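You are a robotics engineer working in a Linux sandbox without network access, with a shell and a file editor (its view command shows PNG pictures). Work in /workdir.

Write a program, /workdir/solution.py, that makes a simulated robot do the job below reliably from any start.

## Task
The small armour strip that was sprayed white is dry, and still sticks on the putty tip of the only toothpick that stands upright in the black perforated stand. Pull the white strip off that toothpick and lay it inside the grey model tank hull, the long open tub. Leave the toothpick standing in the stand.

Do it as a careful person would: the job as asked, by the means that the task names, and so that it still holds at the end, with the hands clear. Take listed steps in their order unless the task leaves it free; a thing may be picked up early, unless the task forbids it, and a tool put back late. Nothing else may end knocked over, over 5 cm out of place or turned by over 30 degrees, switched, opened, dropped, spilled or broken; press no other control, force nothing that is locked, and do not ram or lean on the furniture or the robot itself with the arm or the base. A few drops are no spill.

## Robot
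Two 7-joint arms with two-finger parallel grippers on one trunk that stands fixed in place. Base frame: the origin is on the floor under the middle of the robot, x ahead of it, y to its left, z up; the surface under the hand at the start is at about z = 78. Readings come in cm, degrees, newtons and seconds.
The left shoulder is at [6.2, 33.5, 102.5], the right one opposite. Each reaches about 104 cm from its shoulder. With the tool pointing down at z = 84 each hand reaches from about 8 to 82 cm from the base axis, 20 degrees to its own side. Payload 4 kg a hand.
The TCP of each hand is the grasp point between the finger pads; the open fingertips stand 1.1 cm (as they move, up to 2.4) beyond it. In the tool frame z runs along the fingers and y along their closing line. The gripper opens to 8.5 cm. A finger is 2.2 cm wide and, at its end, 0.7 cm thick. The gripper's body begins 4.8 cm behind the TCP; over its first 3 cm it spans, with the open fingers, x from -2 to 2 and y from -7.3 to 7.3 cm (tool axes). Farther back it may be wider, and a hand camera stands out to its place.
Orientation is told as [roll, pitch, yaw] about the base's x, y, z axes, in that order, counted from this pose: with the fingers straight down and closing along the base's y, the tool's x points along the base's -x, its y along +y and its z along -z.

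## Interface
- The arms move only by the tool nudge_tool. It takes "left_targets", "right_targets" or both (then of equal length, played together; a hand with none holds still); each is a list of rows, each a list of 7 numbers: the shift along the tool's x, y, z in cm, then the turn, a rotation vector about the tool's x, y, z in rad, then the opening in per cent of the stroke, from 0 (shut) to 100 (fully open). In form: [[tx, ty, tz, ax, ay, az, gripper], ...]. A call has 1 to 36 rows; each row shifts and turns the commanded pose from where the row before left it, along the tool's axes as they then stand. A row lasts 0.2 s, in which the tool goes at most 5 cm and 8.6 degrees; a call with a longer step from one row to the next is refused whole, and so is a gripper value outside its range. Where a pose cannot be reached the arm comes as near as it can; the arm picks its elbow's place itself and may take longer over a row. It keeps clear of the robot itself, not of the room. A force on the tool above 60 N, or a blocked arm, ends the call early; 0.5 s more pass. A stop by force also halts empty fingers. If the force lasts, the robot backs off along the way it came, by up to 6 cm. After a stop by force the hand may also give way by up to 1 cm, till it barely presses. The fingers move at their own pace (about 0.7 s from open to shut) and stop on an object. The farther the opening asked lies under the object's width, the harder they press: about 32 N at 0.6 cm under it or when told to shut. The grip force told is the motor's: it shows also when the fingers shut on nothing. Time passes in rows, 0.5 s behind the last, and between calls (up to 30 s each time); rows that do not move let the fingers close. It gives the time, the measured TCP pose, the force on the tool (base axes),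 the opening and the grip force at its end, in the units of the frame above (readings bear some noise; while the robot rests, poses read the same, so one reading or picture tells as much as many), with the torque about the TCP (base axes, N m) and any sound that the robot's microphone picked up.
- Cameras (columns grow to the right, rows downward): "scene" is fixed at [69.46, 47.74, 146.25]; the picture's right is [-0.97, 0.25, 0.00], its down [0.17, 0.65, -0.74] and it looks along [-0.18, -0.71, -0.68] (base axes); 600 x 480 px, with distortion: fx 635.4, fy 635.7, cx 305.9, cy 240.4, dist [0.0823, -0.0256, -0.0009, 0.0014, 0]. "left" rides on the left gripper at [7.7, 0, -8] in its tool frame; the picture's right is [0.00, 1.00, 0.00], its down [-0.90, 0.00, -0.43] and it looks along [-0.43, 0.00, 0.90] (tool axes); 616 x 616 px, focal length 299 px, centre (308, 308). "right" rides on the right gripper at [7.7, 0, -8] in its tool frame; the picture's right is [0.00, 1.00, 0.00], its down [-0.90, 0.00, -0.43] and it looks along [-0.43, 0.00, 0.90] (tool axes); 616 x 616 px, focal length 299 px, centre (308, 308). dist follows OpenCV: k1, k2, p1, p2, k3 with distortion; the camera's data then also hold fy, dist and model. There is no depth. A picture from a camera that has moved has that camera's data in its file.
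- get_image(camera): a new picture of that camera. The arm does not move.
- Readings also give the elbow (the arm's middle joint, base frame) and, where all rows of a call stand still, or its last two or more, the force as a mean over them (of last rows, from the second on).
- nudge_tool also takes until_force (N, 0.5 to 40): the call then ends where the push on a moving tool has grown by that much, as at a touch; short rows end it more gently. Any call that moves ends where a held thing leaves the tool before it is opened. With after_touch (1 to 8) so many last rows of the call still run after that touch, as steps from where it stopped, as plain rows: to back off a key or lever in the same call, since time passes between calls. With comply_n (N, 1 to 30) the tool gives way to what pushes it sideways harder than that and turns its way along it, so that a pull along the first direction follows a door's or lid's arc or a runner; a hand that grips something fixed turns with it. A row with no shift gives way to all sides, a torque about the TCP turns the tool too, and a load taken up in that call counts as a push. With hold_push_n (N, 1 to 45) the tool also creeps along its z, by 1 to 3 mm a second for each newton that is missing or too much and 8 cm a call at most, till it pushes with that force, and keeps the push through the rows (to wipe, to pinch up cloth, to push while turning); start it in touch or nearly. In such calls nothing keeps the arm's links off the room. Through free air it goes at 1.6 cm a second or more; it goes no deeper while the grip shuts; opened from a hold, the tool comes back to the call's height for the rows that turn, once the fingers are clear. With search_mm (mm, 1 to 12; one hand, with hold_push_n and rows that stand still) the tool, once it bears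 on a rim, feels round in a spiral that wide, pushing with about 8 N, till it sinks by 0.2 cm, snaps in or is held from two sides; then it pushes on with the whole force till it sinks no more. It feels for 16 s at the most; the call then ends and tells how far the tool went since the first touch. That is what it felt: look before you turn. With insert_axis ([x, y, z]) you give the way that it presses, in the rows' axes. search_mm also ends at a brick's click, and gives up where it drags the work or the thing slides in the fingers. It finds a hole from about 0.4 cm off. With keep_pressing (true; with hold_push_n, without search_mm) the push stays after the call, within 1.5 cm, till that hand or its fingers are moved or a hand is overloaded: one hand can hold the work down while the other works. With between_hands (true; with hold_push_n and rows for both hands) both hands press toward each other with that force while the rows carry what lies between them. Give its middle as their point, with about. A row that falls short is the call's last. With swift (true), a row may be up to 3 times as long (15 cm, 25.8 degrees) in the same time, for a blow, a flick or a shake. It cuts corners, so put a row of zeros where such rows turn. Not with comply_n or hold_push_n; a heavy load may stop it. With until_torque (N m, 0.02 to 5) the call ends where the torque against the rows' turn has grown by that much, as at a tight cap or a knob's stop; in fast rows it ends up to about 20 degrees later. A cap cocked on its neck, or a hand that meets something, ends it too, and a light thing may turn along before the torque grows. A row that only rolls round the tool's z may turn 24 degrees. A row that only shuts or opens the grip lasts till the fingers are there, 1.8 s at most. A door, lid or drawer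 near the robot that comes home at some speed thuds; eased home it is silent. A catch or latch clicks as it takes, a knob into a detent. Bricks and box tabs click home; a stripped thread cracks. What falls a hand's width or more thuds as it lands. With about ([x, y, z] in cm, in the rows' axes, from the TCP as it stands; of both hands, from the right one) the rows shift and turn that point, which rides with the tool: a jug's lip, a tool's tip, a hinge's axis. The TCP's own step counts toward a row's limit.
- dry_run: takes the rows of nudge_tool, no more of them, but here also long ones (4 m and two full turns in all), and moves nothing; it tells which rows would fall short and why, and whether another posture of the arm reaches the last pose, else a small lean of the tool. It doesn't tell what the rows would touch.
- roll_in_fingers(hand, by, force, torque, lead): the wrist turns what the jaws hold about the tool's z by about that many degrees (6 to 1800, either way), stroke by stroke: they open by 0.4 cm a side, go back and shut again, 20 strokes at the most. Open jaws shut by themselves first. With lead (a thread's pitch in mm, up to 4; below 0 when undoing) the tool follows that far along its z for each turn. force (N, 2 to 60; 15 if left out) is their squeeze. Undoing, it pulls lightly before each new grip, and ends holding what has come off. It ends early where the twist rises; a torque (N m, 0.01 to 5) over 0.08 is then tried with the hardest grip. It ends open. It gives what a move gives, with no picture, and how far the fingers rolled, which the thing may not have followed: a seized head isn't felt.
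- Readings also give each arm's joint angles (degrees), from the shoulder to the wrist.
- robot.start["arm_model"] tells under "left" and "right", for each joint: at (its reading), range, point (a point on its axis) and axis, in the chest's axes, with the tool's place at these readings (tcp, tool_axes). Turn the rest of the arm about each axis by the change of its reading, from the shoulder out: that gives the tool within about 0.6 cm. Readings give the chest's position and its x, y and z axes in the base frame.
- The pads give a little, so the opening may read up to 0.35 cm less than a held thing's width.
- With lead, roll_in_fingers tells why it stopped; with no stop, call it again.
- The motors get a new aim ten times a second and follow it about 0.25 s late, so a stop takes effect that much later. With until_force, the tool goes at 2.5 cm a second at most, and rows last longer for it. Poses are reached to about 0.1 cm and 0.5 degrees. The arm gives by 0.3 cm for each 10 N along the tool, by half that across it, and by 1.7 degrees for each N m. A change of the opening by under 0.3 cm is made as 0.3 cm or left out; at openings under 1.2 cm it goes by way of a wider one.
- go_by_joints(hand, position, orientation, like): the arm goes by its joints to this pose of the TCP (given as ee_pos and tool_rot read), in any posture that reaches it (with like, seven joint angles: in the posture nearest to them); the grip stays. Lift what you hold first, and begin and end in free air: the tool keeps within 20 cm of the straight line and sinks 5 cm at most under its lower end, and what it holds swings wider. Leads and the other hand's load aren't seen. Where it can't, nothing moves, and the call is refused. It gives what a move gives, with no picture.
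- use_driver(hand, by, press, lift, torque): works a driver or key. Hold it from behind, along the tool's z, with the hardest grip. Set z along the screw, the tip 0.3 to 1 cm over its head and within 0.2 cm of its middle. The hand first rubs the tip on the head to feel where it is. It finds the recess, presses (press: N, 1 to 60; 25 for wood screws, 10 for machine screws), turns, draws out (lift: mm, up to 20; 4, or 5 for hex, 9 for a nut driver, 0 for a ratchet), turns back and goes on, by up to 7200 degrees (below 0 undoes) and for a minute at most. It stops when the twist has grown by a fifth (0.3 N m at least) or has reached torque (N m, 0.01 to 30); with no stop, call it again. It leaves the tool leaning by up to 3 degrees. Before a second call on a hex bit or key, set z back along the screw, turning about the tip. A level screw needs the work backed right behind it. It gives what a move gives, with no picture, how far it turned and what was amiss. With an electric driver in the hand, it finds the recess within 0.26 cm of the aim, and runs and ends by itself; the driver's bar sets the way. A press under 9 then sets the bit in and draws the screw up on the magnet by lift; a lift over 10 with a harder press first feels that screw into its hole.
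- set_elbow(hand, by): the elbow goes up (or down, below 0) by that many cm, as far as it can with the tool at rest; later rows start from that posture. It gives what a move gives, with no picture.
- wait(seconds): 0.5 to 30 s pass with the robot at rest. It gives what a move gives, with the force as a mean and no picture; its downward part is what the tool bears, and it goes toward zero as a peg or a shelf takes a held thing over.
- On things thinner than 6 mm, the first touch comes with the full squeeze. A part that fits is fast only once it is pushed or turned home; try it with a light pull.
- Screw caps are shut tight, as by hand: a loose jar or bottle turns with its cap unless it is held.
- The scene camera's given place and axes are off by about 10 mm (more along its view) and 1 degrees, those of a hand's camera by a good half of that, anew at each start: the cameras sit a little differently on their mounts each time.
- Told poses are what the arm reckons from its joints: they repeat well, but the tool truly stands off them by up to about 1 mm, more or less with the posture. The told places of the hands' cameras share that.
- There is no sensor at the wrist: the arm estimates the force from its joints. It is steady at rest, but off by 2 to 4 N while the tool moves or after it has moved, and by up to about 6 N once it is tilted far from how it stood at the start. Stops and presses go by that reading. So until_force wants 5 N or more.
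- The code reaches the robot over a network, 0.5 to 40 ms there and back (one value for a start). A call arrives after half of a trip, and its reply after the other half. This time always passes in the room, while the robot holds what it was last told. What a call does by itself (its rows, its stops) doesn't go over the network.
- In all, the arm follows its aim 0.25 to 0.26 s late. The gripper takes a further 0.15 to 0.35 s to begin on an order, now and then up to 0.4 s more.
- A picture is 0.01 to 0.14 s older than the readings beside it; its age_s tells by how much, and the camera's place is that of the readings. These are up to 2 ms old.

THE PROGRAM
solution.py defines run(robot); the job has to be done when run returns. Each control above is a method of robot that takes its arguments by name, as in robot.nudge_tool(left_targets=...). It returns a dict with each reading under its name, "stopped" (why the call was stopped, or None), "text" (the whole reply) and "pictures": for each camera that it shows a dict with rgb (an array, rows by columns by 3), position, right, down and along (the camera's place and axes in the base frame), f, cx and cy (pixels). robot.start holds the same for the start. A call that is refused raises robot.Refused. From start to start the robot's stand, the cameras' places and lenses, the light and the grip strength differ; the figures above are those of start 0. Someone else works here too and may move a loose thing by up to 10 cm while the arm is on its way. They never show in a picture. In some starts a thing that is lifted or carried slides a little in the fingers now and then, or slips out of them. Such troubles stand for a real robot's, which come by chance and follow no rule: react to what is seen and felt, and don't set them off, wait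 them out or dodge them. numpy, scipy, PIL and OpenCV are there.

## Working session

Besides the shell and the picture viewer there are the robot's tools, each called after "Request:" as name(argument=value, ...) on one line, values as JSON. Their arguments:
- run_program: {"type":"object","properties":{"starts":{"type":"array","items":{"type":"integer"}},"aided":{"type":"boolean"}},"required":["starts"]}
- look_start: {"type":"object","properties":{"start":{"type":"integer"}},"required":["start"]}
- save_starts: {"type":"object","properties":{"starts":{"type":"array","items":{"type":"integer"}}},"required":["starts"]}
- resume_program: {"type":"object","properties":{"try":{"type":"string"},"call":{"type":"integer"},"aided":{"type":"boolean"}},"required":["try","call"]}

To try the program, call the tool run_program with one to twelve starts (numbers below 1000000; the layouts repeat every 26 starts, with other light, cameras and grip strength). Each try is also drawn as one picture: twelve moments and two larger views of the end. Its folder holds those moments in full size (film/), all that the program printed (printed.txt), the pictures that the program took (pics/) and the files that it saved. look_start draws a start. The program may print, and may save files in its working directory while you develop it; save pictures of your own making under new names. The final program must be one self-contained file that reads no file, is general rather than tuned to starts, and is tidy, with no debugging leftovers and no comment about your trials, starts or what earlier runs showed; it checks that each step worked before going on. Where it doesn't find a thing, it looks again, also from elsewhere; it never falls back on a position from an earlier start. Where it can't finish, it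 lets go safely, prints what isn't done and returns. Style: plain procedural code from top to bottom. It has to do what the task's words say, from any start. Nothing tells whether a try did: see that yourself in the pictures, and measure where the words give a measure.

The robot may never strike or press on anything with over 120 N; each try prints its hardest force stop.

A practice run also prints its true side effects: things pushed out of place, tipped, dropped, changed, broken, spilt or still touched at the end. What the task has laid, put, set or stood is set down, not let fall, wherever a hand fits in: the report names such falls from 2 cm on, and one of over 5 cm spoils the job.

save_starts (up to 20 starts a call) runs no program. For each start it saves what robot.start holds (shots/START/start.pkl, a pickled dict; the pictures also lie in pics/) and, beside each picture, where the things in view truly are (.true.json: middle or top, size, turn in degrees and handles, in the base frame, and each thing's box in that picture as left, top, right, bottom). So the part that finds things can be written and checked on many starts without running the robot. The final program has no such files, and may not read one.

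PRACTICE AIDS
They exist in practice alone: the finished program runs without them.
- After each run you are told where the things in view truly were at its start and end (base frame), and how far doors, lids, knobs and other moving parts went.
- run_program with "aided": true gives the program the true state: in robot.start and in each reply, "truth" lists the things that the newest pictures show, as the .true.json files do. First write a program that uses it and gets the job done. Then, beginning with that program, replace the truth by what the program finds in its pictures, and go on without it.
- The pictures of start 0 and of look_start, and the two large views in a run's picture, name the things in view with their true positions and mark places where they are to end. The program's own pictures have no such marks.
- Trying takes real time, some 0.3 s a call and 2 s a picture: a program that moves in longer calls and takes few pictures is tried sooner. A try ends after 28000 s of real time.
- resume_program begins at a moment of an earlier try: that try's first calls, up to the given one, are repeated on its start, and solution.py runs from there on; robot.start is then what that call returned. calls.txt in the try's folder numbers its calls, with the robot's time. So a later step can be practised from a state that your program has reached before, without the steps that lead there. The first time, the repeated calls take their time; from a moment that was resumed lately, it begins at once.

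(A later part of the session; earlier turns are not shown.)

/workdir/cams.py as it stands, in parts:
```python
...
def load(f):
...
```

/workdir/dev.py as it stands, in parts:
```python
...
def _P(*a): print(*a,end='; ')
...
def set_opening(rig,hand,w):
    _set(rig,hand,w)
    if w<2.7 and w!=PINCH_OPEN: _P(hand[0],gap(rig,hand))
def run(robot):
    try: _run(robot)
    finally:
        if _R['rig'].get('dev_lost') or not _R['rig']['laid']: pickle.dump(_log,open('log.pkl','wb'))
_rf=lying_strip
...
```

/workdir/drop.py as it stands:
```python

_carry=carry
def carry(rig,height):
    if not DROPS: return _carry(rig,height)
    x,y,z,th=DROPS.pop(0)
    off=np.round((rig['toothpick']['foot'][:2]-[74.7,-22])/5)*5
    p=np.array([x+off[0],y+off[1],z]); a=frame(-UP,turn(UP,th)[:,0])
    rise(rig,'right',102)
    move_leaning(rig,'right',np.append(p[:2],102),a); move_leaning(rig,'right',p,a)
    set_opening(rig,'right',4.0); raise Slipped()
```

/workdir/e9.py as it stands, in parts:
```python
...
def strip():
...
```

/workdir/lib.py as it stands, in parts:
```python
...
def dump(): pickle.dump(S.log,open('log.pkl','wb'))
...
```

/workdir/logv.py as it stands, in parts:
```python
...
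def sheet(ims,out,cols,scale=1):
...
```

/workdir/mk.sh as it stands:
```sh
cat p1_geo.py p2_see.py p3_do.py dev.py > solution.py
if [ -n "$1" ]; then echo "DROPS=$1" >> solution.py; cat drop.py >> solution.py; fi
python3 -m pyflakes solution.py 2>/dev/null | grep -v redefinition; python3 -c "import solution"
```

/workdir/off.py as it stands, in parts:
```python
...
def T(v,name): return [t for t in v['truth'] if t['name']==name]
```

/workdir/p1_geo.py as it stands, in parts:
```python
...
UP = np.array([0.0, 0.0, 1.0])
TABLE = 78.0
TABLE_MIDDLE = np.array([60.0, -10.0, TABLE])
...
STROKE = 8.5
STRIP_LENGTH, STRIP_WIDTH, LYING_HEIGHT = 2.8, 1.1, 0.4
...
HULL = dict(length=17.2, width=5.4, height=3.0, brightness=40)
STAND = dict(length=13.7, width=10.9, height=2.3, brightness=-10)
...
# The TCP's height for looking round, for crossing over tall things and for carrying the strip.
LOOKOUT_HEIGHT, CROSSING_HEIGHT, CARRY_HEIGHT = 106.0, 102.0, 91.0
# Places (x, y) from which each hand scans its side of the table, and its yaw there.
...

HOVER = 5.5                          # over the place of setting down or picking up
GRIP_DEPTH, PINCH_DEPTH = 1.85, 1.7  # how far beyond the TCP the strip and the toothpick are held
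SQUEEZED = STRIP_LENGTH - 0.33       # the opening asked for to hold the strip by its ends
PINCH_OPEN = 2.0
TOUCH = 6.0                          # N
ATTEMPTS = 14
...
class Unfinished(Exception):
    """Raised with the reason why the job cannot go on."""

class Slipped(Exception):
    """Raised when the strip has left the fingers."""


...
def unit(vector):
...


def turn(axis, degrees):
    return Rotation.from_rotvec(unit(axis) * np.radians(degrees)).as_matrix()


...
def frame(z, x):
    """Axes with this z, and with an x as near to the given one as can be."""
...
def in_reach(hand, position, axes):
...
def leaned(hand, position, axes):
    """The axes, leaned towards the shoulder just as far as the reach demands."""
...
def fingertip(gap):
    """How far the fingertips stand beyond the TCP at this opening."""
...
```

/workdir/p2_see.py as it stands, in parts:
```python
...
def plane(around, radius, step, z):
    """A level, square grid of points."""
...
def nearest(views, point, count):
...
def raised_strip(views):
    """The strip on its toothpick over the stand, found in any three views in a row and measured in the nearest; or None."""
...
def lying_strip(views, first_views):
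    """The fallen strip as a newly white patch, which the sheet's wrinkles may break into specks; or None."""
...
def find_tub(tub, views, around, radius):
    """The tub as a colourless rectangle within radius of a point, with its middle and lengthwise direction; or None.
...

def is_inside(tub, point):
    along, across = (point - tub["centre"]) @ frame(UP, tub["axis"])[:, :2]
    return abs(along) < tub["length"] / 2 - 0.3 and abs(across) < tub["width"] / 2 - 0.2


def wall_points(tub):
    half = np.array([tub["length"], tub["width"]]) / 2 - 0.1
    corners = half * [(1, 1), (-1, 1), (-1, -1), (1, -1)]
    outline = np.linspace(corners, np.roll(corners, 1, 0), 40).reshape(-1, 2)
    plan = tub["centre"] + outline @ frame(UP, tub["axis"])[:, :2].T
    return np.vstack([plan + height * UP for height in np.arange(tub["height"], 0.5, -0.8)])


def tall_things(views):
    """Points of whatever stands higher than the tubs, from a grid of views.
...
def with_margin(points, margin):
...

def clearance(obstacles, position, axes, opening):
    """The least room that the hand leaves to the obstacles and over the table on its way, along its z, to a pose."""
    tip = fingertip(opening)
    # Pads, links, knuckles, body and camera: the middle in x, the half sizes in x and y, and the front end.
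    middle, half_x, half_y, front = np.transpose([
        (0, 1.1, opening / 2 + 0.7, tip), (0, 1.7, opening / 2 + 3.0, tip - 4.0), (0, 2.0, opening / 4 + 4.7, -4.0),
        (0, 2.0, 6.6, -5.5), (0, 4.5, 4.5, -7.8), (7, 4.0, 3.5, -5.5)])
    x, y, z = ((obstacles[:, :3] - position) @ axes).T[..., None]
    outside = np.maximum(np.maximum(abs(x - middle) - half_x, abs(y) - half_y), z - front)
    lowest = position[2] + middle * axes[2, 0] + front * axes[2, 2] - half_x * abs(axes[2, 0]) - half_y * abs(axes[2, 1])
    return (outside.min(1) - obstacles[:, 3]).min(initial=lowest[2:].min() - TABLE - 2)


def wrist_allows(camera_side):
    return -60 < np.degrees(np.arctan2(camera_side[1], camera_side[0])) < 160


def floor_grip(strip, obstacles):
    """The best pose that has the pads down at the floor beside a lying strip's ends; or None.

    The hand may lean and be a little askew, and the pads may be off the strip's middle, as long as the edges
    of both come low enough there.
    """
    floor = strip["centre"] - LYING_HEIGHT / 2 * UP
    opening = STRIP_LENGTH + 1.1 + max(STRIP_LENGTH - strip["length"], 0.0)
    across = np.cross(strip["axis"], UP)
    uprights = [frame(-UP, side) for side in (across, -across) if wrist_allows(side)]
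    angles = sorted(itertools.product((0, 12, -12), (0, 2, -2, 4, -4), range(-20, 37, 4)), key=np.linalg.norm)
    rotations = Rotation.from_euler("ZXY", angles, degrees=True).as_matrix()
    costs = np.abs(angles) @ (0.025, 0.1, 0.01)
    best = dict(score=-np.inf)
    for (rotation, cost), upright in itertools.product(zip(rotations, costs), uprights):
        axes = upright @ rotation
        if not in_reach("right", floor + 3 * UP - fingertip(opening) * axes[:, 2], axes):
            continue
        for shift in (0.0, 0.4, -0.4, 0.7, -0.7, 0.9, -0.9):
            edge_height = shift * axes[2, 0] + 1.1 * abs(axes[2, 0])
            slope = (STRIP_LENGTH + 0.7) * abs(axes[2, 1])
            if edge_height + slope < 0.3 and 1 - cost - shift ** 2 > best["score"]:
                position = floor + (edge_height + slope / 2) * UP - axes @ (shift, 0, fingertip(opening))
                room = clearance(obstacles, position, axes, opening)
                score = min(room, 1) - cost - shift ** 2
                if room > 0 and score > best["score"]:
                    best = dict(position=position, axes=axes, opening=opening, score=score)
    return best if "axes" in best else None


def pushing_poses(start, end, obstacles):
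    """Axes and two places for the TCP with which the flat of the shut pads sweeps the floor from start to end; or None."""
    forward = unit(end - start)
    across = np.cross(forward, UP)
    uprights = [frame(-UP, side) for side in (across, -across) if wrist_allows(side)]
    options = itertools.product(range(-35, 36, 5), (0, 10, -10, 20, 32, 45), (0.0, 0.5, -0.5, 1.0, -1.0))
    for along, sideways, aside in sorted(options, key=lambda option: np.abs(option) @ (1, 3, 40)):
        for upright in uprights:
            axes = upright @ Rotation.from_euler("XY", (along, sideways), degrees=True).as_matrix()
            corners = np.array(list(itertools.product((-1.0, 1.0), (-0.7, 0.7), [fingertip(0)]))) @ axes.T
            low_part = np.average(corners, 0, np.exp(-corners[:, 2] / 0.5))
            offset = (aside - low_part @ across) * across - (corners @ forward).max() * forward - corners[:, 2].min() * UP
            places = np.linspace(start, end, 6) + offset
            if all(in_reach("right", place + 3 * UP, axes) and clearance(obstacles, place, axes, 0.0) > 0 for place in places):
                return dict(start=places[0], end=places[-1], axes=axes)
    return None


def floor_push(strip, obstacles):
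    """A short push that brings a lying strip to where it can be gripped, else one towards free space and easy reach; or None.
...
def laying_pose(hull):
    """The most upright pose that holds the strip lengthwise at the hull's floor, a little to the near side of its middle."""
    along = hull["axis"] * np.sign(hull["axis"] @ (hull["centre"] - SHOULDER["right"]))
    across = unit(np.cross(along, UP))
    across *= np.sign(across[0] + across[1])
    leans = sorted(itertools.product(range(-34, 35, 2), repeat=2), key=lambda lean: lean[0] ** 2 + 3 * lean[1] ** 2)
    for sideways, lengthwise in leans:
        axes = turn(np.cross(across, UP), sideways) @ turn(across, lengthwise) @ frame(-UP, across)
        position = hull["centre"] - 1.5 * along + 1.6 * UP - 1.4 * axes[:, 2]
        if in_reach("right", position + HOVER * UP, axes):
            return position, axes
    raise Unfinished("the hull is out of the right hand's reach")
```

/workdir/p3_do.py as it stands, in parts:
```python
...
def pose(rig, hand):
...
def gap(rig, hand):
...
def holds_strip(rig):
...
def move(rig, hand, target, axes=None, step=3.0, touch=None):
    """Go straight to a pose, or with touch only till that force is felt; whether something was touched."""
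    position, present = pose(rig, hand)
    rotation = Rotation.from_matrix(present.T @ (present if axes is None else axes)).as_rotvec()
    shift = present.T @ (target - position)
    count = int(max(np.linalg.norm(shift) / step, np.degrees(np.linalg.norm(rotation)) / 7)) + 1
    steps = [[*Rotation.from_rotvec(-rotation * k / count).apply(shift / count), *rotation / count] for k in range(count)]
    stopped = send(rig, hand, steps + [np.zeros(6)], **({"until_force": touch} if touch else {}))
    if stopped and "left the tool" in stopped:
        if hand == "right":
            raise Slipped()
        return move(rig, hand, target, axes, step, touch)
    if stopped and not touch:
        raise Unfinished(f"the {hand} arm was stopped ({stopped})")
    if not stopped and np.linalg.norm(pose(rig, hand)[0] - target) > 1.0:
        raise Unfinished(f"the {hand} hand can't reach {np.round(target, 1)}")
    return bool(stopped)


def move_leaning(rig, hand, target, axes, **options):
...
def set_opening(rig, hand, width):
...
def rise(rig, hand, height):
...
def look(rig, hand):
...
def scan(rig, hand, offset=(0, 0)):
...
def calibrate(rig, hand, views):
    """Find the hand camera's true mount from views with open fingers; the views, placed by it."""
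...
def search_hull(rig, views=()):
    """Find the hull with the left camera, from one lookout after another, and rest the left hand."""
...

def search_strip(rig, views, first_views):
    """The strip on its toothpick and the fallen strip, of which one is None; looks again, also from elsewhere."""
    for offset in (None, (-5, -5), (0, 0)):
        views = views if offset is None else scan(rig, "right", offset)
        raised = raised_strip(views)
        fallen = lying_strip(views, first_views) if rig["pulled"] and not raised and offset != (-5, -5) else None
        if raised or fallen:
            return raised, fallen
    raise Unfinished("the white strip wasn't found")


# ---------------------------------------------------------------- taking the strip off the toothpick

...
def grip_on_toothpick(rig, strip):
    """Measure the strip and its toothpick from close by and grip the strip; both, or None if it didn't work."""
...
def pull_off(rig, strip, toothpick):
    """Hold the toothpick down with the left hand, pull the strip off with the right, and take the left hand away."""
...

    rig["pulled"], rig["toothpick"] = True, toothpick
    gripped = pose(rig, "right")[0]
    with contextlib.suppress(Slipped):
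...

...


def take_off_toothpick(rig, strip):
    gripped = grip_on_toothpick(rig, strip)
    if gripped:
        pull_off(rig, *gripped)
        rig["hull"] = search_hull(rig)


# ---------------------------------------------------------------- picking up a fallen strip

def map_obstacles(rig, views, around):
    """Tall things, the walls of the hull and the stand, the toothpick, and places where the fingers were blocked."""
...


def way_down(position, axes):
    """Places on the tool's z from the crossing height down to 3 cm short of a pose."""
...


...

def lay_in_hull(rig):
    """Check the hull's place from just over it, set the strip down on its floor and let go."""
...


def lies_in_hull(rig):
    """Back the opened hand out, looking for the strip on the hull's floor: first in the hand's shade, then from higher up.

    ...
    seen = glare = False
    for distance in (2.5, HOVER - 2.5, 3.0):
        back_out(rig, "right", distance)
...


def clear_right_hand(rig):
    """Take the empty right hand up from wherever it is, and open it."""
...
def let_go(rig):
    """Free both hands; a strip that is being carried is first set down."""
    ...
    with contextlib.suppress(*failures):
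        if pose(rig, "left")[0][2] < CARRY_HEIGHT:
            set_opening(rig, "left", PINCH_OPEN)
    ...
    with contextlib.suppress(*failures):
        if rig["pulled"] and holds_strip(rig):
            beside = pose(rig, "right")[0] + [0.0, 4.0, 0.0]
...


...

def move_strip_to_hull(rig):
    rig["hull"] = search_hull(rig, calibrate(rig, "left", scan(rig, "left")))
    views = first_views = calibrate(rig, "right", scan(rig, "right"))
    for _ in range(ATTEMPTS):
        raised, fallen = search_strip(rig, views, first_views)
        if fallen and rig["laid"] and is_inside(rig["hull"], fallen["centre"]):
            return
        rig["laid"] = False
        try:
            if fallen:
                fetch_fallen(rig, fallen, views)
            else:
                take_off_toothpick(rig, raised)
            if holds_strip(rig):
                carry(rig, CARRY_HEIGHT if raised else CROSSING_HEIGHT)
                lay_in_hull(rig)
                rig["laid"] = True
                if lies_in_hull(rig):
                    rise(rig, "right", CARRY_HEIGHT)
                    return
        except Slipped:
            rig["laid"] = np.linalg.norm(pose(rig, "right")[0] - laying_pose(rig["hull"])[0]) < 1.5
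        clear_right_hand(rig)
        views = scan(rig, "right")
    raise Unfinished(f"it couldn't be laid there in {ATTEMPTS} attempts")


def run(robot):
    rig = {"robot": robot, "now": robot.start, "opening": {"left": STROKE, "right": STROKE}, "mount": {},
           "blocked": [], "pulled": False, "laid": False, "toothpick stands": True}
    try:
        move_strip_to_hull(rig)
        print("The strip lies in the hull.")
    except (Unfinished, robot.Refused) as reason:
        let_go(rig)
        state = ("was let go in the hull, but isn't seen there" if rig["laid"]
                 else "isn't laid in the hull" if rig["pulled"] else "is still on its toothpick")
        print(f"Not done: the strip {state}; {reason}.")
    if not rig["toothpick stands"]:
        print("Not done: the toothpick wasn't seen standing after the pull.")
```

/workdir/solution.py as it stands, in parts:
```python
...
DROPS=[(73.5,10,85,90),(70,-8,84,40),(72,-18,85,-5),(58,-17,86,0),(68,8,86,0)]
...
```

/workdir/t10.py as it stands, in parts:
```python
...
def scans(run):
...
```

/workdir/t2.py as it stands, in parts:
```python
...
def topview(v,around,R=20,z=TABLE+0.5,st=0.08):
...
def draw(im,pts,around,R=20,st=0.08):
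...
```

```bash
cd /workdir && mkdir -p v3 && cp p1_geo.py p2_see.py p3_do.py dev.py drop.py v3/ && python3 - <<'EOF'
import re
def sub(path, old, new):
    s=open(path).read(); assert s.count(old)==1,(path,old,s.count(old)); open(path,'w').write(s.replace(old,new))
sub('p1_geo.py','LOOKOUT_HEIGHT, CROSSING_HEIGHT, CARRY_HEIGHT = 106.0, 102.0, 91.0','LOOKOUT_HEIGHT, CROSSING_HEIGHT, CARRY_HEIGHT = 106.0, 102.0, 85.2')
sub('p1_geo.py','HOVER = 5.5                          # over the place of setting down or picking up\n','')
sub('p2_see.py','if in_reach("right", position + HOVER * UP, axes):','if in_reach("right", at_level(position, CARRY_HEIGHT + 1), axes):')
sub('p1_geo.py','''def turn(axis, degrees):''','''def at_level(point, z):
    return np.append(point[:2], z)


def turn(axis, degrees):''')
open('p2_see.py','a').write('''

def route_cost(poses, obstacles):
    """The length of straight moves through the poses, and more wherever the hand comes near something; infinite if it touches."""
    cost = 0.0
    for (start, start_axes), (end, end_axes) in zip(poses, poses[1:]):
        rotation = Rotation.from_matrix(start_axes.T @ end_axes).as_rotvec()
        length = np.linalg.norm(end - start)
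        count = int(length / 2 + 6 * np.linalg.norm(rotation)) + 1
        for share in np.arange(1, count + 1) / count:
            axes = start_axes @ Rotation.from_rotvec(share * rotation).as_matrix()
            room = clearance(obstacles, start + share * (end - start), axes, STRIP_LENGTH)
            if room < 0:
                return np.inf
            cost += length / count + 2 * max(2.5 - room, 0) ** 2
    return cost


def carrying_route(start, goal, obstacles):
    """Poses that lead from one pose to another, by one bend, as low over the table as the obstacles allow."""
    def length(bend):
        return np.linalg.norm(bend - start[0][:2]) + np.linalg.norm(bend - goal[0][:2])

    def route(bend, bend_axes, height):
        places = [at_level(start[0], max(start[0][2], height)), at_level(bend, height), at_level(goal[0], height)]
        return [(place, leaned("right", place, axes)) for place, axes in zip(places, (start[1], bend_axes, goal[1]))] + [goal]

    bends = sorted(plane((start[0] + goal[0]) / 2 + 2, 18, 4, 0)[..., :2].reshape(-1, 2) - 0, key=length)
    for height in (CARRY_HEIGHT, CARRY_HEIGHT + 4, CARRY_HEIGHT + 10):
        best, least = None, np.inf
        for bend, bend_axes in itertools.product(bends, (start[1], goal[1])):
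            if length(bend) < least:
                poses = route(bend, bend_axes, height)
                cost = route_cost([start] + poses, obstacles)
                if cost < least:
                    best, least = poses, cost
        if best:
            return best
    return route(bends[0], goal[1], CROSSING_HEIGHT)
''')
EOF
sed -n 1,30p t2.py; python3 - <<'EOF'
import os
for r in sorted(os.listdir('/workdir/runs')):
    if os.path.exists(f'/workdir/runs/{r}/log.pkl'): print(r,end=' ')
EOF
df -h /workdir | tail -1
```

```text
exec(open('off.py').read())
def topview(v,around,R=20,z=TABLE+0.5,st=0.08):
    o=np.arange(-R,R,st); x,y=np.meshgrid(around[0]+o,around[1]+o)
    return cv2.remap(v['rgb'],project(v,np.stack([x,y,0*x+z],-1)).astype(np.float32),None,cv2.INTER_LINEAR)
def draw(im,pts,around,R=20,st=0.08):
    im=im.copy()
    for p in pts[np.argsort(pts[:,2])]:
        q=((p[:2]-around[:2]+R)/st).astype(int)
        c=cv2.applyColorMap(np.array([[int(np.clip((p[2]-76)/24,0,1)*255)]],np.uint8),cv2.COLORMAP_HOT)[0,0][::-1]
        cv2.circle(im,tuple(map(int,q)),2,tuple(map(int,c)),-1)
    return im[::-1]
if __name__=='__main__':
  ims=[]
  for run,off in(('027_start9',(0,0)),('027_start11',(-5,5))):
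    V=[v for v in L(run) if v['by']=='run']
    for around in([72,-20],[70,-5],[55,-12]):
        around=np.array(around,float)+off
        c=np.clip(around-[0,4],[40,-35],[62,8])
        near=sorted(V,key=lambda v:abs(v['tool'][0][:2]-c).max())[:9]
        t=time.time(); pts=tall_things(near,around)
        st=find_tub(STAND,near,np.array([74.5,-21.9])+off,8); hu=find_tub(HULL,near,np.array([68,12.])+off,13)
        print(len(pts),round(time.time()-t,1),[(k['centre'],k['axis'],round(k['score'],2)) if k else None for k in(st,hu)])
        pts=np.vstack([pts]+[wall_points(k) for k in(st,hu) if k])
        ims.append(draw(np.median([topview(v,around) for v in near],0).astype(np.uint8),pts,around))
  sheet(ims,'m1.png',3,0.9)
003_start0 004_start0 005_start0 007_start0 008_start0 009_start0 010_start0 011_start0 012_start0 012_start1 012_start2 013_start10 013_start3 013_start4 013_start5 013_start6 013_start7 013_start8 013_start9 014_start0 014_start1 014_start2 015_start6 015_start9 016_start11 016_start12 016_start13 016_start14 016_start15 016_start16 016_start17 016_start9 018_start17 019_start17 020_start17 022_start17 024_start17 027_start11 027_start9 028_start0 029_start0 030_start0 032_start0 034_start1 034_start2 /dev/vda        252G  4.5G   77G   6% /
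```

```bash
cd /workdir && python3 - <<'EOF'
def sub(path, old, new):
    s=open(path).read(); assert s.count(old)==1,(path,old,s.count(old)); open(path,'w').write(s.replace(old,new))
def cut(path, a, b, new):
    s=open(path).read(); i=s.index(a); j=s.index(b,i) if b else len(s); open(path,'w').write(s[:i]+new+s[j:])
sub('p2_see.py','sorted(plane((start[0] + goal[0]) / 2 + 2, 18, 4, 0)[..., :2].reshape(-1, 2) - 0, key=length)','sorted(plane((start[0] + goal[0]) / 2, 18, 3, TABLE)[..., :2].reshape(-1, 2), key=length)')
cut('p3_do.py','def map_obstacles','def way_down','''def map_obstacles(rig, views):
    """Tall things, the walls of the hull and the stand, the toothpick, and places where the fingers were blocked."""
    top, foot = rig["toothpick"]["top"], rig["toothpick"]["foot"]
    rig["hull"] = find_tub(HULL, nearest(views, rig["hull"]["centre"], 9), rig["hull"]["centre"], 13) or rig["hull"]
    tubs = filter(None, [rig["hull"], find_tub(STAND, nearest(views, foot, 9), foot, 9)])
    tall = tall_things(views)
    return np.vstack([with_margin(tall[np.linalg.norm(tall - top, axis=1) > 4], 0.7),
                      with_margin(np.linspace(foot, top, 12), 0.5),
                      with_margin(np.reshape(rig["blocked"], (-1, 3)), 0.1),
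                      *[with_margin(wall_points(tub), 0.15) for tub in tubs]])


''')
EOF
cat > t12.py <<'EOF'
exec(open('t10.py').read().split("if __name__")[0])
exec(open('t2.py').read().split("if __name__")[0].split("\n",1)[1])
exec(open('p3_do.py').read())
import os
def world(run,off):
    if os.path.exists(f'/tmp/{run}.pkl'): return pickle.load(open(f'/tmp/{run}.pkl','rb'))
    S=scans(run)[0]; o=np.array([*off,0.])
    rig=dict(hull=dict(HULL,centre=np.array([68,12.4,78])+o,axis=np.array([0,1.,0])),blocked=[],toothpick=dict(top=np.array([74.2,-21.8,84.2])+o,foot=np.array([74.8,-22,79.6])+o))
    t=time.time(); O=map_obstacles(rig,S); print('map',round(time.time()-t,1))
    bg=np.median([topview(v,TABLE_MIDDLE,42,st=0.12) for v in S[5:12]],0).astype(np.uint8)
    pickle.dump((O,rig,bg,o),open(f'/tmp/{run}.pkl','wb')); return O,rig,bg,o
WORLDS=[('032_start0',(0,0)),('034_start1',(0,5)),('034_start2',(-5,5))]
q=lambda p:tuple(((p[:2]-TABLE_MIDDLE[:2]+42)/0.12).astype(int).tolist())
def rooms(poses,O):
    out=[]
    for (a,A),(b,B) in zip(poses,poses[1:]):
        r=Rotation.from_matrix(A.T@B).as_rotvec()
        out.append(round(min(clearance(O,a+s*(b-a),A@Rotation.from_rotvec(s*r).as_matrix(),2.8) for s in np.linspace(0,1,15)),1))
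    return out
if __name__=='__main__':
  ims=[]
  for run,off in WORLDS:
    O,rig,bg,o=world(run,off)
    pl,al=laying_pose(rig['hull']); goal=(at_level(pl,CARRY_HEIGHT),al)
    sl=np.radians(35); a0=frame(np.array([0,np.sin(sl),-np.cos(sl)]),UP); p0=np.array([73.4,-21.6,87.3])+o-1.85*a0[:,2]
    t=time.time(); R=carrying_route((p0,a0),goal,O); print(run,round(time.time()-t,1),[p.round(1).tolist() for p,a in R],R[1][1][:,2],rooms([(p0,a0)]+R,O),'tall',rooms([(p0,a0)]+R,O[O[:,2]>83.5]))
    im=draw(bg,O[:,:3],TABLE_MIDDLE,42,0.12)[::-1].copy()
    for (a,_),(b,_) in zip(R,R[1:]): cv2.line(im,q(a),q(b),(0,255,0),2)
    ims.append(im[::-1,170:])
  sheet(ims,'m1.png',3,0.85)
EOF
python3 t12.py
```

```text
map 3.5
032_start0 0.8 [[73.4, -22.7, 102.0], [70.5, -5.9, 102.0], [67.7, 10.9, 102.0], [67.7, 10.9, 85.2]] [ 0.21  0.07 -0.98] [np.float64(-0.7), np.float64(4.6), np.float64(4.4), np.float64(0.3)] tall [np.float64(-0.7), np.float64(4.6), np.float64(4.4), np.float64(3.0)]
map 3.4
034_start1 0.8 [[73.4, -17.7, 102.0], [70.5, -0.9, 102.0], [67.5, 15.9, 102.0], [67.5, 15.9, 85.2]] [ 0.31  0.1  -0.95] [np.float64(-1.0), np.float64(5.6), np.float64(4.8), np.float64(-0.0)] tall [np.float64(-1.0), np.float64(5.6), np.float64(4.8), np.float64(-0.0)]
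map 3.4
034_start2 1.1 [[68.4, -17.7, 102.0], [65.6, -0.9, 102.0], [62.8, 15.9, 102.0], [62.8, 15.9, 85.2]] [ 0.21  0.07 -0.98] [np.float64(-0.5), np.float64(1.1), np.float64(4.9), np.float64(-0.1)] tall [np.float64(-0.5), np.float64(1.1), np.float64(4.9), np.float64(-0.1)]
```

View /workdir/m1.png

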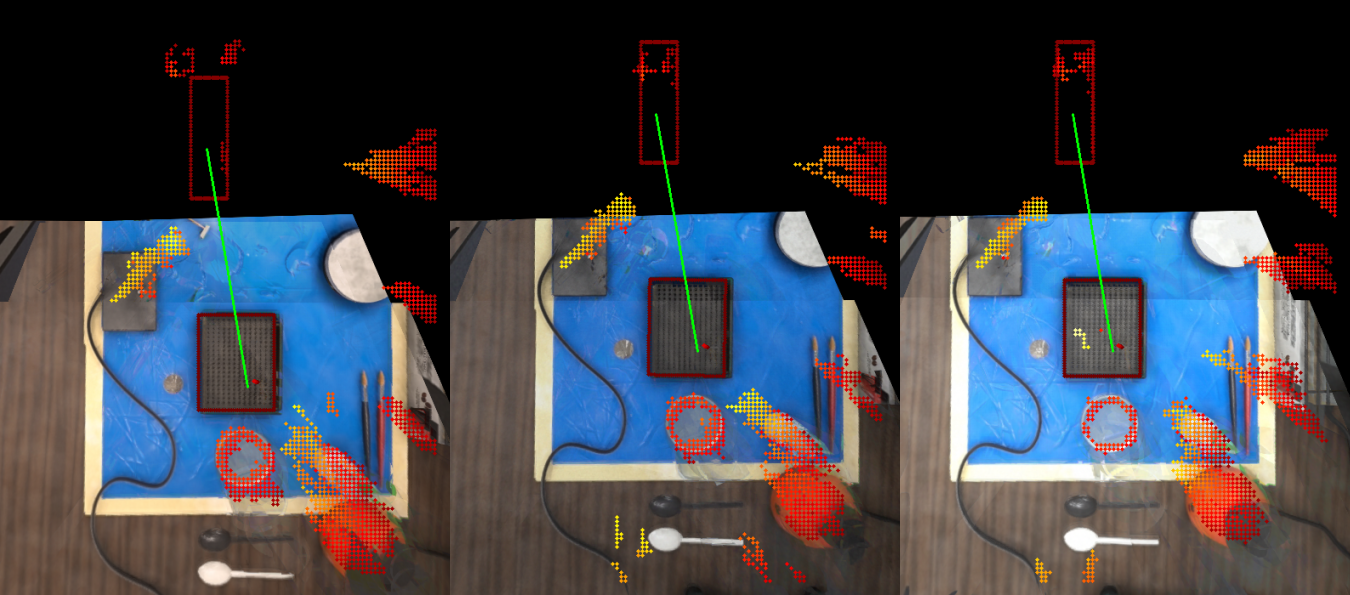

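```bash
cd /workdir && cat > ed.py <<'EOF'
def sub(path, old, new):
    s=open(path).read(); assert s.count(old)==1,(path,old,s.count(old)); open(path,'w').write(s.replace(old,new))
def cut(path, a, b, new):
    s=open(path).read(); i=s.index(a); j=s.index(b,i) if b else len(s); open(path,'w').write(s[:i]+new+s[j:])
EOF
python3 - <<'EOF'
from ed import *
cut('p2_see.py','def clearance','def wrist_allows','''def hand_boxes(opening):
    """Pads, links, knuckles, body and camera in the tool frame: their middles in x, half sizes in x and y, and front ends."""
    tip = fingertip(opening)
    return np.transpose([(0, 1.1, opening / 2 + 0.7, tip), (0, 1.7, opening / 2 + 3.0, tip - 4.0), (0, 2.0, opening / 4 + 4.7, -4.0),
                         (0, 2.0, 6.6, -5.5), (0, 4.5, 4.5, -7.8), (7, 4.0, 3.5, -5.5)])


def room_left(obstacles, position, axes, opening):
    """The room that the hand leaves to each obstacle on its way, along its z, to a pose."""
    middle, half_x, half_y, front = hand_boxes(opening)
    x, y, z = ((obstacles[:, :3] - position) @ axes).T[..., None]
    return np.maximum(np.maximum(abs(x - middle) - half_x, abs(y) - half_y), z - front).min(1) - obstacles[:, 3]


def clearance(obstacles, position, axes, opening):
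    """The least room left to any obstacle, or between the gripper's body and the table."""
    middle, half_x, half_y, front = hand_boxes(opening)[:, 2:]
    lowest = position[2] + middle * axes[2, 0] + front * axes[2, 2] - half_x * abs(axes[2, 0]) - half_y * abs(axes[2, 1])
    return room_left(obstacles, position, axes, opening).min(initial=lowest.min() - TABLE - 2)


''')
cut('p2_see.py','def is_inside','def wall_points','''def is_inside(tub, points, margin=0.25):
    offsets = (points - tub["centre"]) @ frame(UP, tub["axis"])[:, :2]
    return (abs(offsets) < np.array([tub["length"], tub["width"]]) / 2 - margin).all(-1)


''')
sub('p2_see.py','''    bends = sorted(plane(''','''    obstacles = obstacles[room_left(obstacles, *start, STRIP_LENGTH) > 0.3]  # nothing can be where the hand is
    bends = sorted(plane(''')
cut('p3_do.py','def map_obstacles','def way_down','''def map_obstacles(rig, views):
    """The toothpick, places where the fingers were blocked, the walls of the hull and the stand, and tall things outside them."""
    top, foot = rig["toothpick"]["top"], rig["toothpick"]["foot"]
    rig["hull"] = find_tub(HULL, nearest(views, rig["hull"]["centre"], 9), rig["hull"]["centre"], 13) or rig["hull"]
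    obstacles = [with_margin(np.linspace(foot, top, 12), 0.5), with_margin(np.reshape(rig["blocked"], (-1, 3)), 0.1)]
    tall = tall_things(views)
    for tub in filter(None, [rig["hull"], find_tub(STAND, nearest(views, foot, 9), foot, 9)]):
        obstacles.append(with_margin(wall_points(tub), 0.15))
        tall = tall[~is_inside(tub, tall, -0.8)]
    return np.vstack(obstacles + [with_margin(tall, 0.7)])


''')
EOF
sed -i 's/out.append(round(min(/out.append(round(float(min(/; s/for s in np.linspace(0,1,15)),1))/for s in np.linspace(0,1,15))),1))/' t12.py; rm /tmp/03*.pkl; python3 t12.py
```

```text
map 3.5
032_start0 2.8 [[73.4, -22.7, 88.8], [76.5, 3.1, 85.2], [67.7, 10.9, 85.2], [67.7, 10.9, 85.2]] [ 0.3   0.12 -0.95] [-0.7, -0.7, 1.0, 1.9] tall [-0.7, -0.7, 1.0, 3.0]
map 3.3
034_start1 2.7 [[73.4, -17.7, 88.8], [76.5, 8.1, 85.2], [67.5, 15.9, 85.2], [67.5, 15.9, 85.2]] [ 0.36  0.14 -0.92] [-1.0, -1.0, 0.7, 1.4] tall [-1.0, -1.0, 0.7, 1.4]
map 2.9
034_start2 3.0 [[68.4, -17.7, 88.8], [71.6, 5.1, 85.2], [62.8, 15.9, 85.2], [62.8, 15.9, 85.2]] [ 0.21  0.07 -0.98] [1.3, 1.3, 1.1, 1.9] tall [1.3, 1.3, 1.2, 4.1]
```

View /workdir/m1.png

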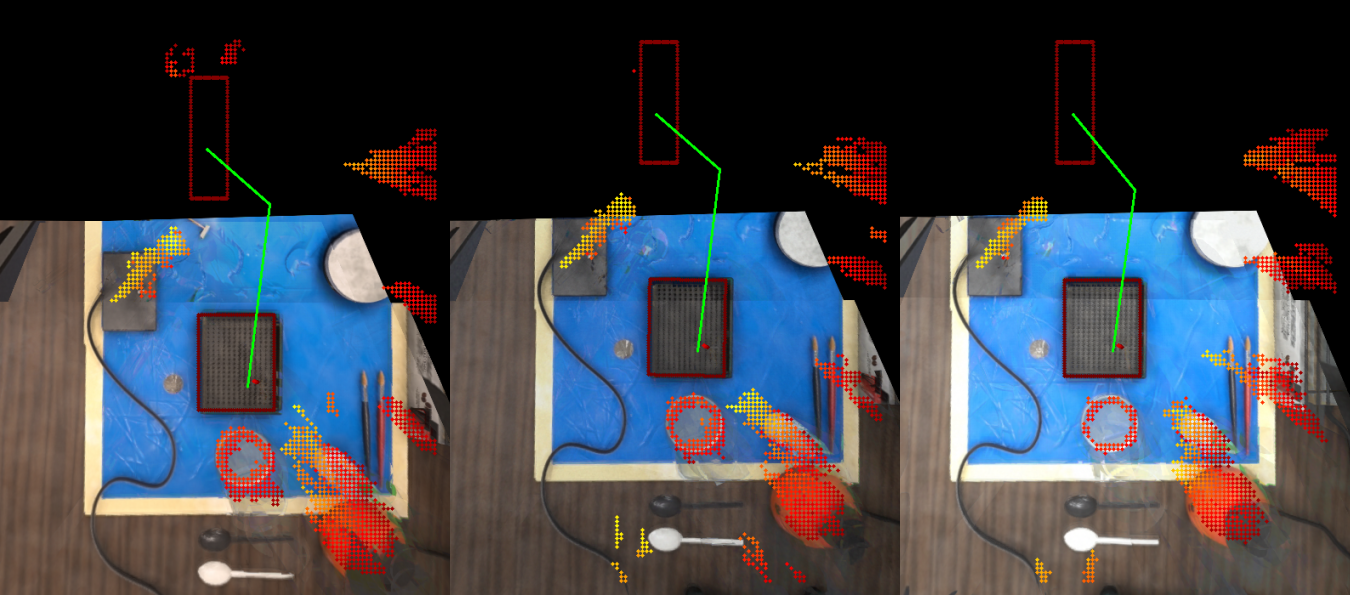

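```bash
cd /workdir && cat > t13.py <<'EOF'
exec(open('t12.py').read().split("if __name__=='__main__':\n  ims")[0])
for run,off in WORLDS:
    O,rig,bg,o=world(run,off)
    pl,al=laying_pose(rig['hull']); goal=(at_level(pl,CARRY_HEIGHT),al)
    sl=np.radians(35); a0=frame(np.array([0,np.sin(sl),-np.cos(sl)]),UP); p0=np.array([73.4,-21.6,87.3])+o-1.85*a0[:,2]
    A=O[(O[:,2]>83.5)&(O[:,0]<68+o[0])&(O[:,1]>-14+o[1])&(O[:,1]<3+o[1])]
    print(run,A[:,:3].min(0),A[:,:3].max(0),al[:,2])
    for via in ((73.4,10.9),(73.4,3),(76.5,3),(72,6),(71,3)):
        for nm,ax in(('start',a0),('goal',al)):
            b=np.array([*via,CARRY_HEIGHT])+o; R=[(p0,a0),(b,leaned('right',b,ax)),goal]
            print('  ',via,nm,rooms(R,A),end='')
        print()
EOF
python3 t13.py
```

```text
032_start0 [ 22.4 -14.   83.8] [65.   2.8 98.2] [ 0.21  0.07 -0.98]
   (73.4, 10.9) start [0.9, 0.6]   (73.4, 10.9) goal [0.1, 2.4]
   (73.4, 3) start [1.1, -0.6]   (73.4, 3) goal [0.4, 0.6]
   (76.5, 3) start [2.9, -0.2]   (76.5, 3) goal [1.7, 1.0]
   (72, 6) start [-0.1, -0.8]   (72, 6) goal [-0.3, 0.8]
   (71, 3) start [-1.1, -1.8]   (71, 3) goal [-0.6, -0.5]
034_start1 [23.  -8.6 83.8] [64.4  7.6 99.4] [ 0.31  0.1  -0.95]
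   (73.4, 10.9) start [0.7, -0.2]   (73.4, 10.9) goal [-0.5, 2.0]
   (73.4, 3) start [1.5, -1.0]   (73.4, 3) goal [0.0, 0.0]
   (76.5, 3) start [3.2, -0.8]   (76.5, 3) goal [1.5, 0.6]
   (72, 6) start [0.1, -0.8]   (72, 6) goal [-0.8, 0.5]
   (71, 3) start [-0.7, -1.8]   (71, 3) goal [-1.3, -1.2]
034_start2 [49.4 -5.6 85.6] [59.   4.  94.6] [ 0.21  0.07 -0.98]
   (73.4, 10.9) start [2.1, 1.9]   (73.4, 10.9) goal [-0.0, 3.4]
   (73.4, 3) start [2.1, -0.6]   (73.4, 3) goal [0.5, 0.9]
   (76.5, 3) start [3.9, 0.8]   (76.5, 3) goal [2.1, 1.9]
   (72, 6) start [0.7, -0.6]   (72, 6) goal [-0.4, 1.6]
   (71, 3) start [-0.3, -1.8]   (71, 3) goal [-0.9, -0.4]
```

```bash
cd /workdir && python3 - <<'EOF'
from ed import *
sub('p1_geo.py','''class Slipped(Exception):''','''class OutOfReach(Unfinished):
    """Raised when a hand falls short of a pose."""


class Slipped(Exception):''')
sub('p3_do.py','''raise Unfinished(f"the {hand} hand can't reach''','''raise OutOfReach(f"the {hand} hand can't reach''')
sub('p2_see.py','''        return [(place, leaned("right", place, axes)) for place, axes in zip(places, (start[1], bend_axes, goal[1]))] + [goal]
''','''        poses = [(place, leaned("right", place, axes)) for place, axes in zip(places, (start[1], bend_axes, goal[1]))] + [goal]
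        return [pose for pose, before in zip(poses, [start] + poses) if np.linalg.norm(pose[0] - before[0]) > 0.3]
''')
sub('p2_see.py','''    for along, sideways, aside in sorted(options, key=lambda option: np.abs(option) @ (1, 3, 40)):
        for upright in uprights:
''','''    for along, sideways, aside in sorted(options, key=lambda option: np.abs(option) @ (1, 3, 40)):
        if abs(aside * np.sin(np.radians(sideways))) > 0.2:
            continue
        for upright in uprights:
''')
sub('p2_see.py','(0, 10, -10, 20, 32, 45), (0.0','(0, 10, -10, 20, 32), (0.0')
sub('p2_see.py','costs = np.abs(angles) @ (0.025, 0.1, 0.01)','costs = np.abs(angles) @ (0.025, 0.1, 0.015)')
sub('p2_see.py','score = min(room, 1) - cost - shift ** 2\n','score = min(room, 1) - cost - shift ** 2 - edge_height\n')
cut('p3_do.py','def search_strip','# ---------------------------------------------------------------- taking the strip off','''def search_strip(rig, views):
    """The strip on its toothpick and the fallen strip, of which one is None; looks again, also from elsewhere.

    The views that showed the strip are kept, and so are the last that showed the table without it.
    """
    for offset in (None, (-5, -5), (0, 0)):
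        rig["views"] = views if offset is None else scan(rig, "right", offset)
        raised = raised_strip(rig["views"])
        if raised:
            rig["bare views"] = views
            return raised, None
        fallen = lying_strip(rig["views"], rig["bare views"]) if rig["toothpick"] and offset != (-5, -5) else None
        if fallen:
            return None, fallen
    raise Unfinished("the white strip wasn't found")


''')
sub('p3_do.py','''    rig["pulled"], rig["toothpick"] = True, toothpick
''','''    rig["toothpick"], rig["state"] = toothpick, "isn't laid in the hull"
''')
cut('p3_do.py','def take_off_toothpick','# ---------------------------------------------------------------- picking up','''def take_off_toothpick(rig, strip):
    """Whether the strip was gripped and pulled."""
    gripped = grip_on_toothpick(rig, strip)
    if gripped:
        pull_off(rig, *gripped)
        rig["hull"] = search_hull(rig)
    return bool(gripped)


''')
sub('p3_do.py','''def map_obstacles(rig, views):''','''def map_obstacles(rig):''')
sub('p3_do.py','''    top, foot = rig["toothpick"]["top"], rig["toothpick"]["foot"]
    rig["hull"] = find_tub(HULL, nearest(views, rig["hull"]["centre"], 9), rig["hull"]["centre"], 13) or rig["hull"]
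''','''    views, top, foot = rig["views"], rig["toothpick"]["top"], rig["toothpick"]["foot"]
''')
cut('p3_do.py','def way_down','def lay_in_hull','''def on_tool_line(position, axes, z):
    return position + axes[:, 2] * (z - position[2]) / axes[2, 2]


def note_blocked(rig, position, axes):
    """Remember the fingertips' places at this pose, so that they aren't tried again."""
    opening = rig["opening"]["right"]
    rig["blocked"] += [position + axes @ (0, side * (opening / 2 + 0.35), fingertip(opening) - 0.4) for side in (-1, 1)]


def feel_down(rig, position, axes):
    """Come down along the tool's z till the fingertips touch; whether they touched at the pose's height."""
    with contextlib.suppress(OutOfReach):
        move_leaning(rig, "right", on_tool_line(position, axes, CROSSING_HEIGHT), axes)
        way = [on_tool_line(position, axes, position[2] + height) for height in (13.0, 7.0, 3.0)]
        touched = any(move_leaning(rig, "right", place, axes, touch=2 * TOUCH) for place in way)
        touched = touched or move(rig, "right", position + 0.9 * axes[:, 2], axes, step=0.3, touch=TOUCH)
        if touched and pose(rig, "right")[0][2] < position[2] + 0.3:
            return True
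    note_blocked(rig, position, axes)
    return False


def come_up(rig, height):
    """Back out along the tool's z to this height."""
    position, axes = pose(rig, "right")
    for z in (CARRY_HEIGHT, CARRY_HEIGHT + 4, CARRY_HEIGHT + 10, CROSSING_HEIGHT):
        if position[2] < z <= height:
            move_leaning(rig, "right", on_tool_line(position, axes, z), axes)


def grip_on_floor(rig, grip):
    """Whether the lying strip was gripped."""
    rig["opening"]["right"] = grip["opening"]
    if feel_down(rig, grip["position"], grip["axes"]):
        set_opening(rig, "right", SQUEEZED)
        if holds_strip(rig):
            come_up(rig, CARRY_HEIGHT)
            return True
        set_opening(rig, "right", grip["opening"])
        note_blocked(rig, grip["position"], grip["axes"])
    come_up(rig, CROSSING_HEIGHT)
    return False


def push_on_floor(rig, push):
    rig["opening"]["right"] = 0.0
    if feel_down(rig, push["start"], push["axes"]):
        start, shift = pose(rig, "right")[0], push["end"] - push["start"]
        if push["start"][2] > TABLE + fingertip(0) + 0.9:  # in a tub, which would be dragged along
            start += 0.08 * UP
        if move(rig, "right", start + shift, step=0.5, touch=2 * TOUCH):
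            note_blocked(rig, *pose(rig, "right"))
        move(rig, "right", pose(rig, "right")[0] - 0.4 * unit(shift) + 0.2 * UP)
    come_up(rig, CROSSING_HEIGHT)


def fetch_fallen(rig, strip, obstacles):
    """Pick a fallen strip up or, failing a way to, push it to where there is one; whether it was picked up."""
    grip = floor_grip(strip, obstacles)
    if grip:
        return grip_on_floor(rig, grip)
    push = floor_push(strip, obstacles)
    if not push:
        raise Unfinished(f"it fell to {np.round(strip['centre'])}, where the hand can't get at it")
    push_on_floor(rig, push)
    return False


# ---------------------------------------------------------------- carrying and laying

def carry(rig, obstacles):
    """Bring the strip to just over its place in the hull."""
    if not holds_strip(rig):
        raise Slipped()
    position, axes = laying_pose(rig["hull"])
    for waypoint in carrying_route(pose(rig, "right"), (at_level(position, CARRY_HEIGHT), axes), obstacles):
        move(rig, "right", *waypoint)


''')
cut('p3_do.py','def lay_in_hull','def lies_in_hull','''def lay_in_hull(rig, obstacles):
    """Carry the strip to the hull, check the hull's place from there, set the strip down on its floor and let go."""
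    for _ in range(5):
        carry(rig, obstacles)
        expected = rig["hull"]["centre"]
        hull = find_tub(HULL, [look(rig, "right")], expected, 13)
        if not hull:
            rise(rig, "right", CARRY_HEIGHT + 10)
            hull = find_tub(HULL, [look(rig, "right")], expected, 16)
        if not hull:
            raise Unfinished("the hull is no longer seen")
        rig["hull"] = hull
        if np.linalg.norm(hull["centre"] - expected) > 1.5:
            continue
        position, axes = laying_pose(hull)
        move(rig, "right", position + 3.5 * UP, axes)
        touched = move(rig, "right", position - 1.0 * UP, axes, step=0.4, touch=TOUCH)
        reached = pose(rig, "right")[0]
        if not holds_strip(rig):
            raise Slipped()
        if touched and reached[2] < position[2] + 1.0:
            move(rig, "right", reached + 0.15 * UP)
            set_opening(rig, "right", STRIP_LENGTH + 1.0)
            return
    raise Unfinished("the strip couldn't be lowered to the hull's floor")


''')
sub('p3_do.py','for distance in (2.5, HOVER - 2.5, 3.0):','for distance in (2.5, 3.0, 3.0):')
sub('p3_do.py','if pose(rig, "left")[0][2] < CARRY_HEIGHT:','if pose(rig, "left")[0][2] < TABLE + 12:')
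sub('p3_do.py','if rig["pulled"] and holds_strip(rig):','if rig["toothpick"] and holds_strip(rig):')
cut('p3_do.py','def move_strip_to_hull',None,'''def move_strip_to_hull(rig):
    """Do the job, and pick the strip up again whenever it slips; how far it fell when it last left the fingers."""
    rig["hull"] = search_hull(rig, calibrate(rig, "left", scan(rig, "left")))
    views = calibrate(rig, "right", scan(rig, "right"))
    fall = np.inf
    for _ in range(ATTEMPTS):
        raised, fallen = search_strip(rig, views)
        if fallen:
            expected = rig["hull"]["centre"]
            rig["hull"] = find_tub(HULL, nearest(rig["views"], expected, 9), expected, 13) or rig["hull"]
            obstacles = map_obstacles(rig)
            inside = is_inside(rig["hull"], fallen["centre"])
            rig["state"] = "fell into the hull instead of being set down" if inside else "isn't laid in the hull"
            if inside and (fall < 1.5 or fall < 4.5 and not floor_grip(fallen, obstacles)):
                return fall
        try:
            if fetch_fallen(rig, fallen, obstacles) if fallen else take_off_toothpick(rig, raised):
                lay_in_hull(rig, obstacles if fallen else map_obstacles(rig))
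                fall, rig["state"] = 0.0, "was let go in the hull, but isn't seen there"
                if lies_in_hull(rig):
                    rise(rig, "right", CARRY_HEIGHT + 8)
                    return fall
        except Slipped:
            fall = pose(rig, "right")[0][2] - laying_pose(rig["hull"])[0][2]
        clear_right_hand(rig)
        views = scan(rig, "right")
    raise Unfinished(f"{ATTEMPTS} attempts weren't enough")


def run(robot):
    rig = {"robot": robot, "now": robot.start, "opening": {"left": STROKE, "right": STROKE}, "mount": {}, "blocked": [],
           "toothpick": None, "toothpick stands": True, "state": "is still on its toothpick"}
    try:
        fall = move_strip_to_hull(rig)
        print("The strip lies in the hull." + (f" It slipped out of the fingers {fall:.0f} cm over its floor." if fall > 1.5 else ""))
    except (Unfinished, robot.Refused) as reason:
        let_go(rig)
        print(f"Not done: the strip {rig['state']}; {reason}.")
    if not rig["toothpick stands"]:
        print("Not done: the toothpick wasn't seen standing after the pull.")
''')
sub('dev.py',"if _R['rig'].get('dev_lost') or not _R['rig']['laid']:","if _R['rig'].get('dev_lost') or 'let go' not in _R['rig']['state']:")
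sub('dev.py',"    if w<2.7 and w!=PINCH_OPEN: _P(hand[0],gap(rig,hand))","    if w<2.7 and w!=PINCH_OPEN: _P(hand[0],gap(rig,hand))")
open('dev.py','a').write('''
_cr=carrying_route
def carrying_route(s,g,o):
    r=_cr(s,g,o); _P('route',*[p.round().astype(int) for p,a in r]); return r
_ft=find_tub
def find_tub(tub,views,around,radius):
    r=_ft(tub,views,around,radius)
    if not r: _P('NOTUB',tub['length'],sys._getframe(1).f_code.co_name)
    return r
''')
open('drop.py','w').write('''
_carry=carry
def carry(rig,obstacles):
    if not DROPS or not holds_strip(rig): return _carry(rig,obstacles)
    x,y,z,th=DROPS.pop(0)
    off=np.round((rig['toothpick']['foot'][:2]-[74.7,-22])/5)*5
    p=np.array([x+off[0],y+off[1],z]); a=frame(-UP,turn(UP,th)[:,0])
    rise(rig,'right',102)
    move_leaning(rig,'right',np.append(p[:2],102),a); move_leaning(rig,'right',p,a)
    set_opening(rig,'right',4.0); raise Slipped()
''')
EOF
bash mk.sh
```

```text
(no output)
```

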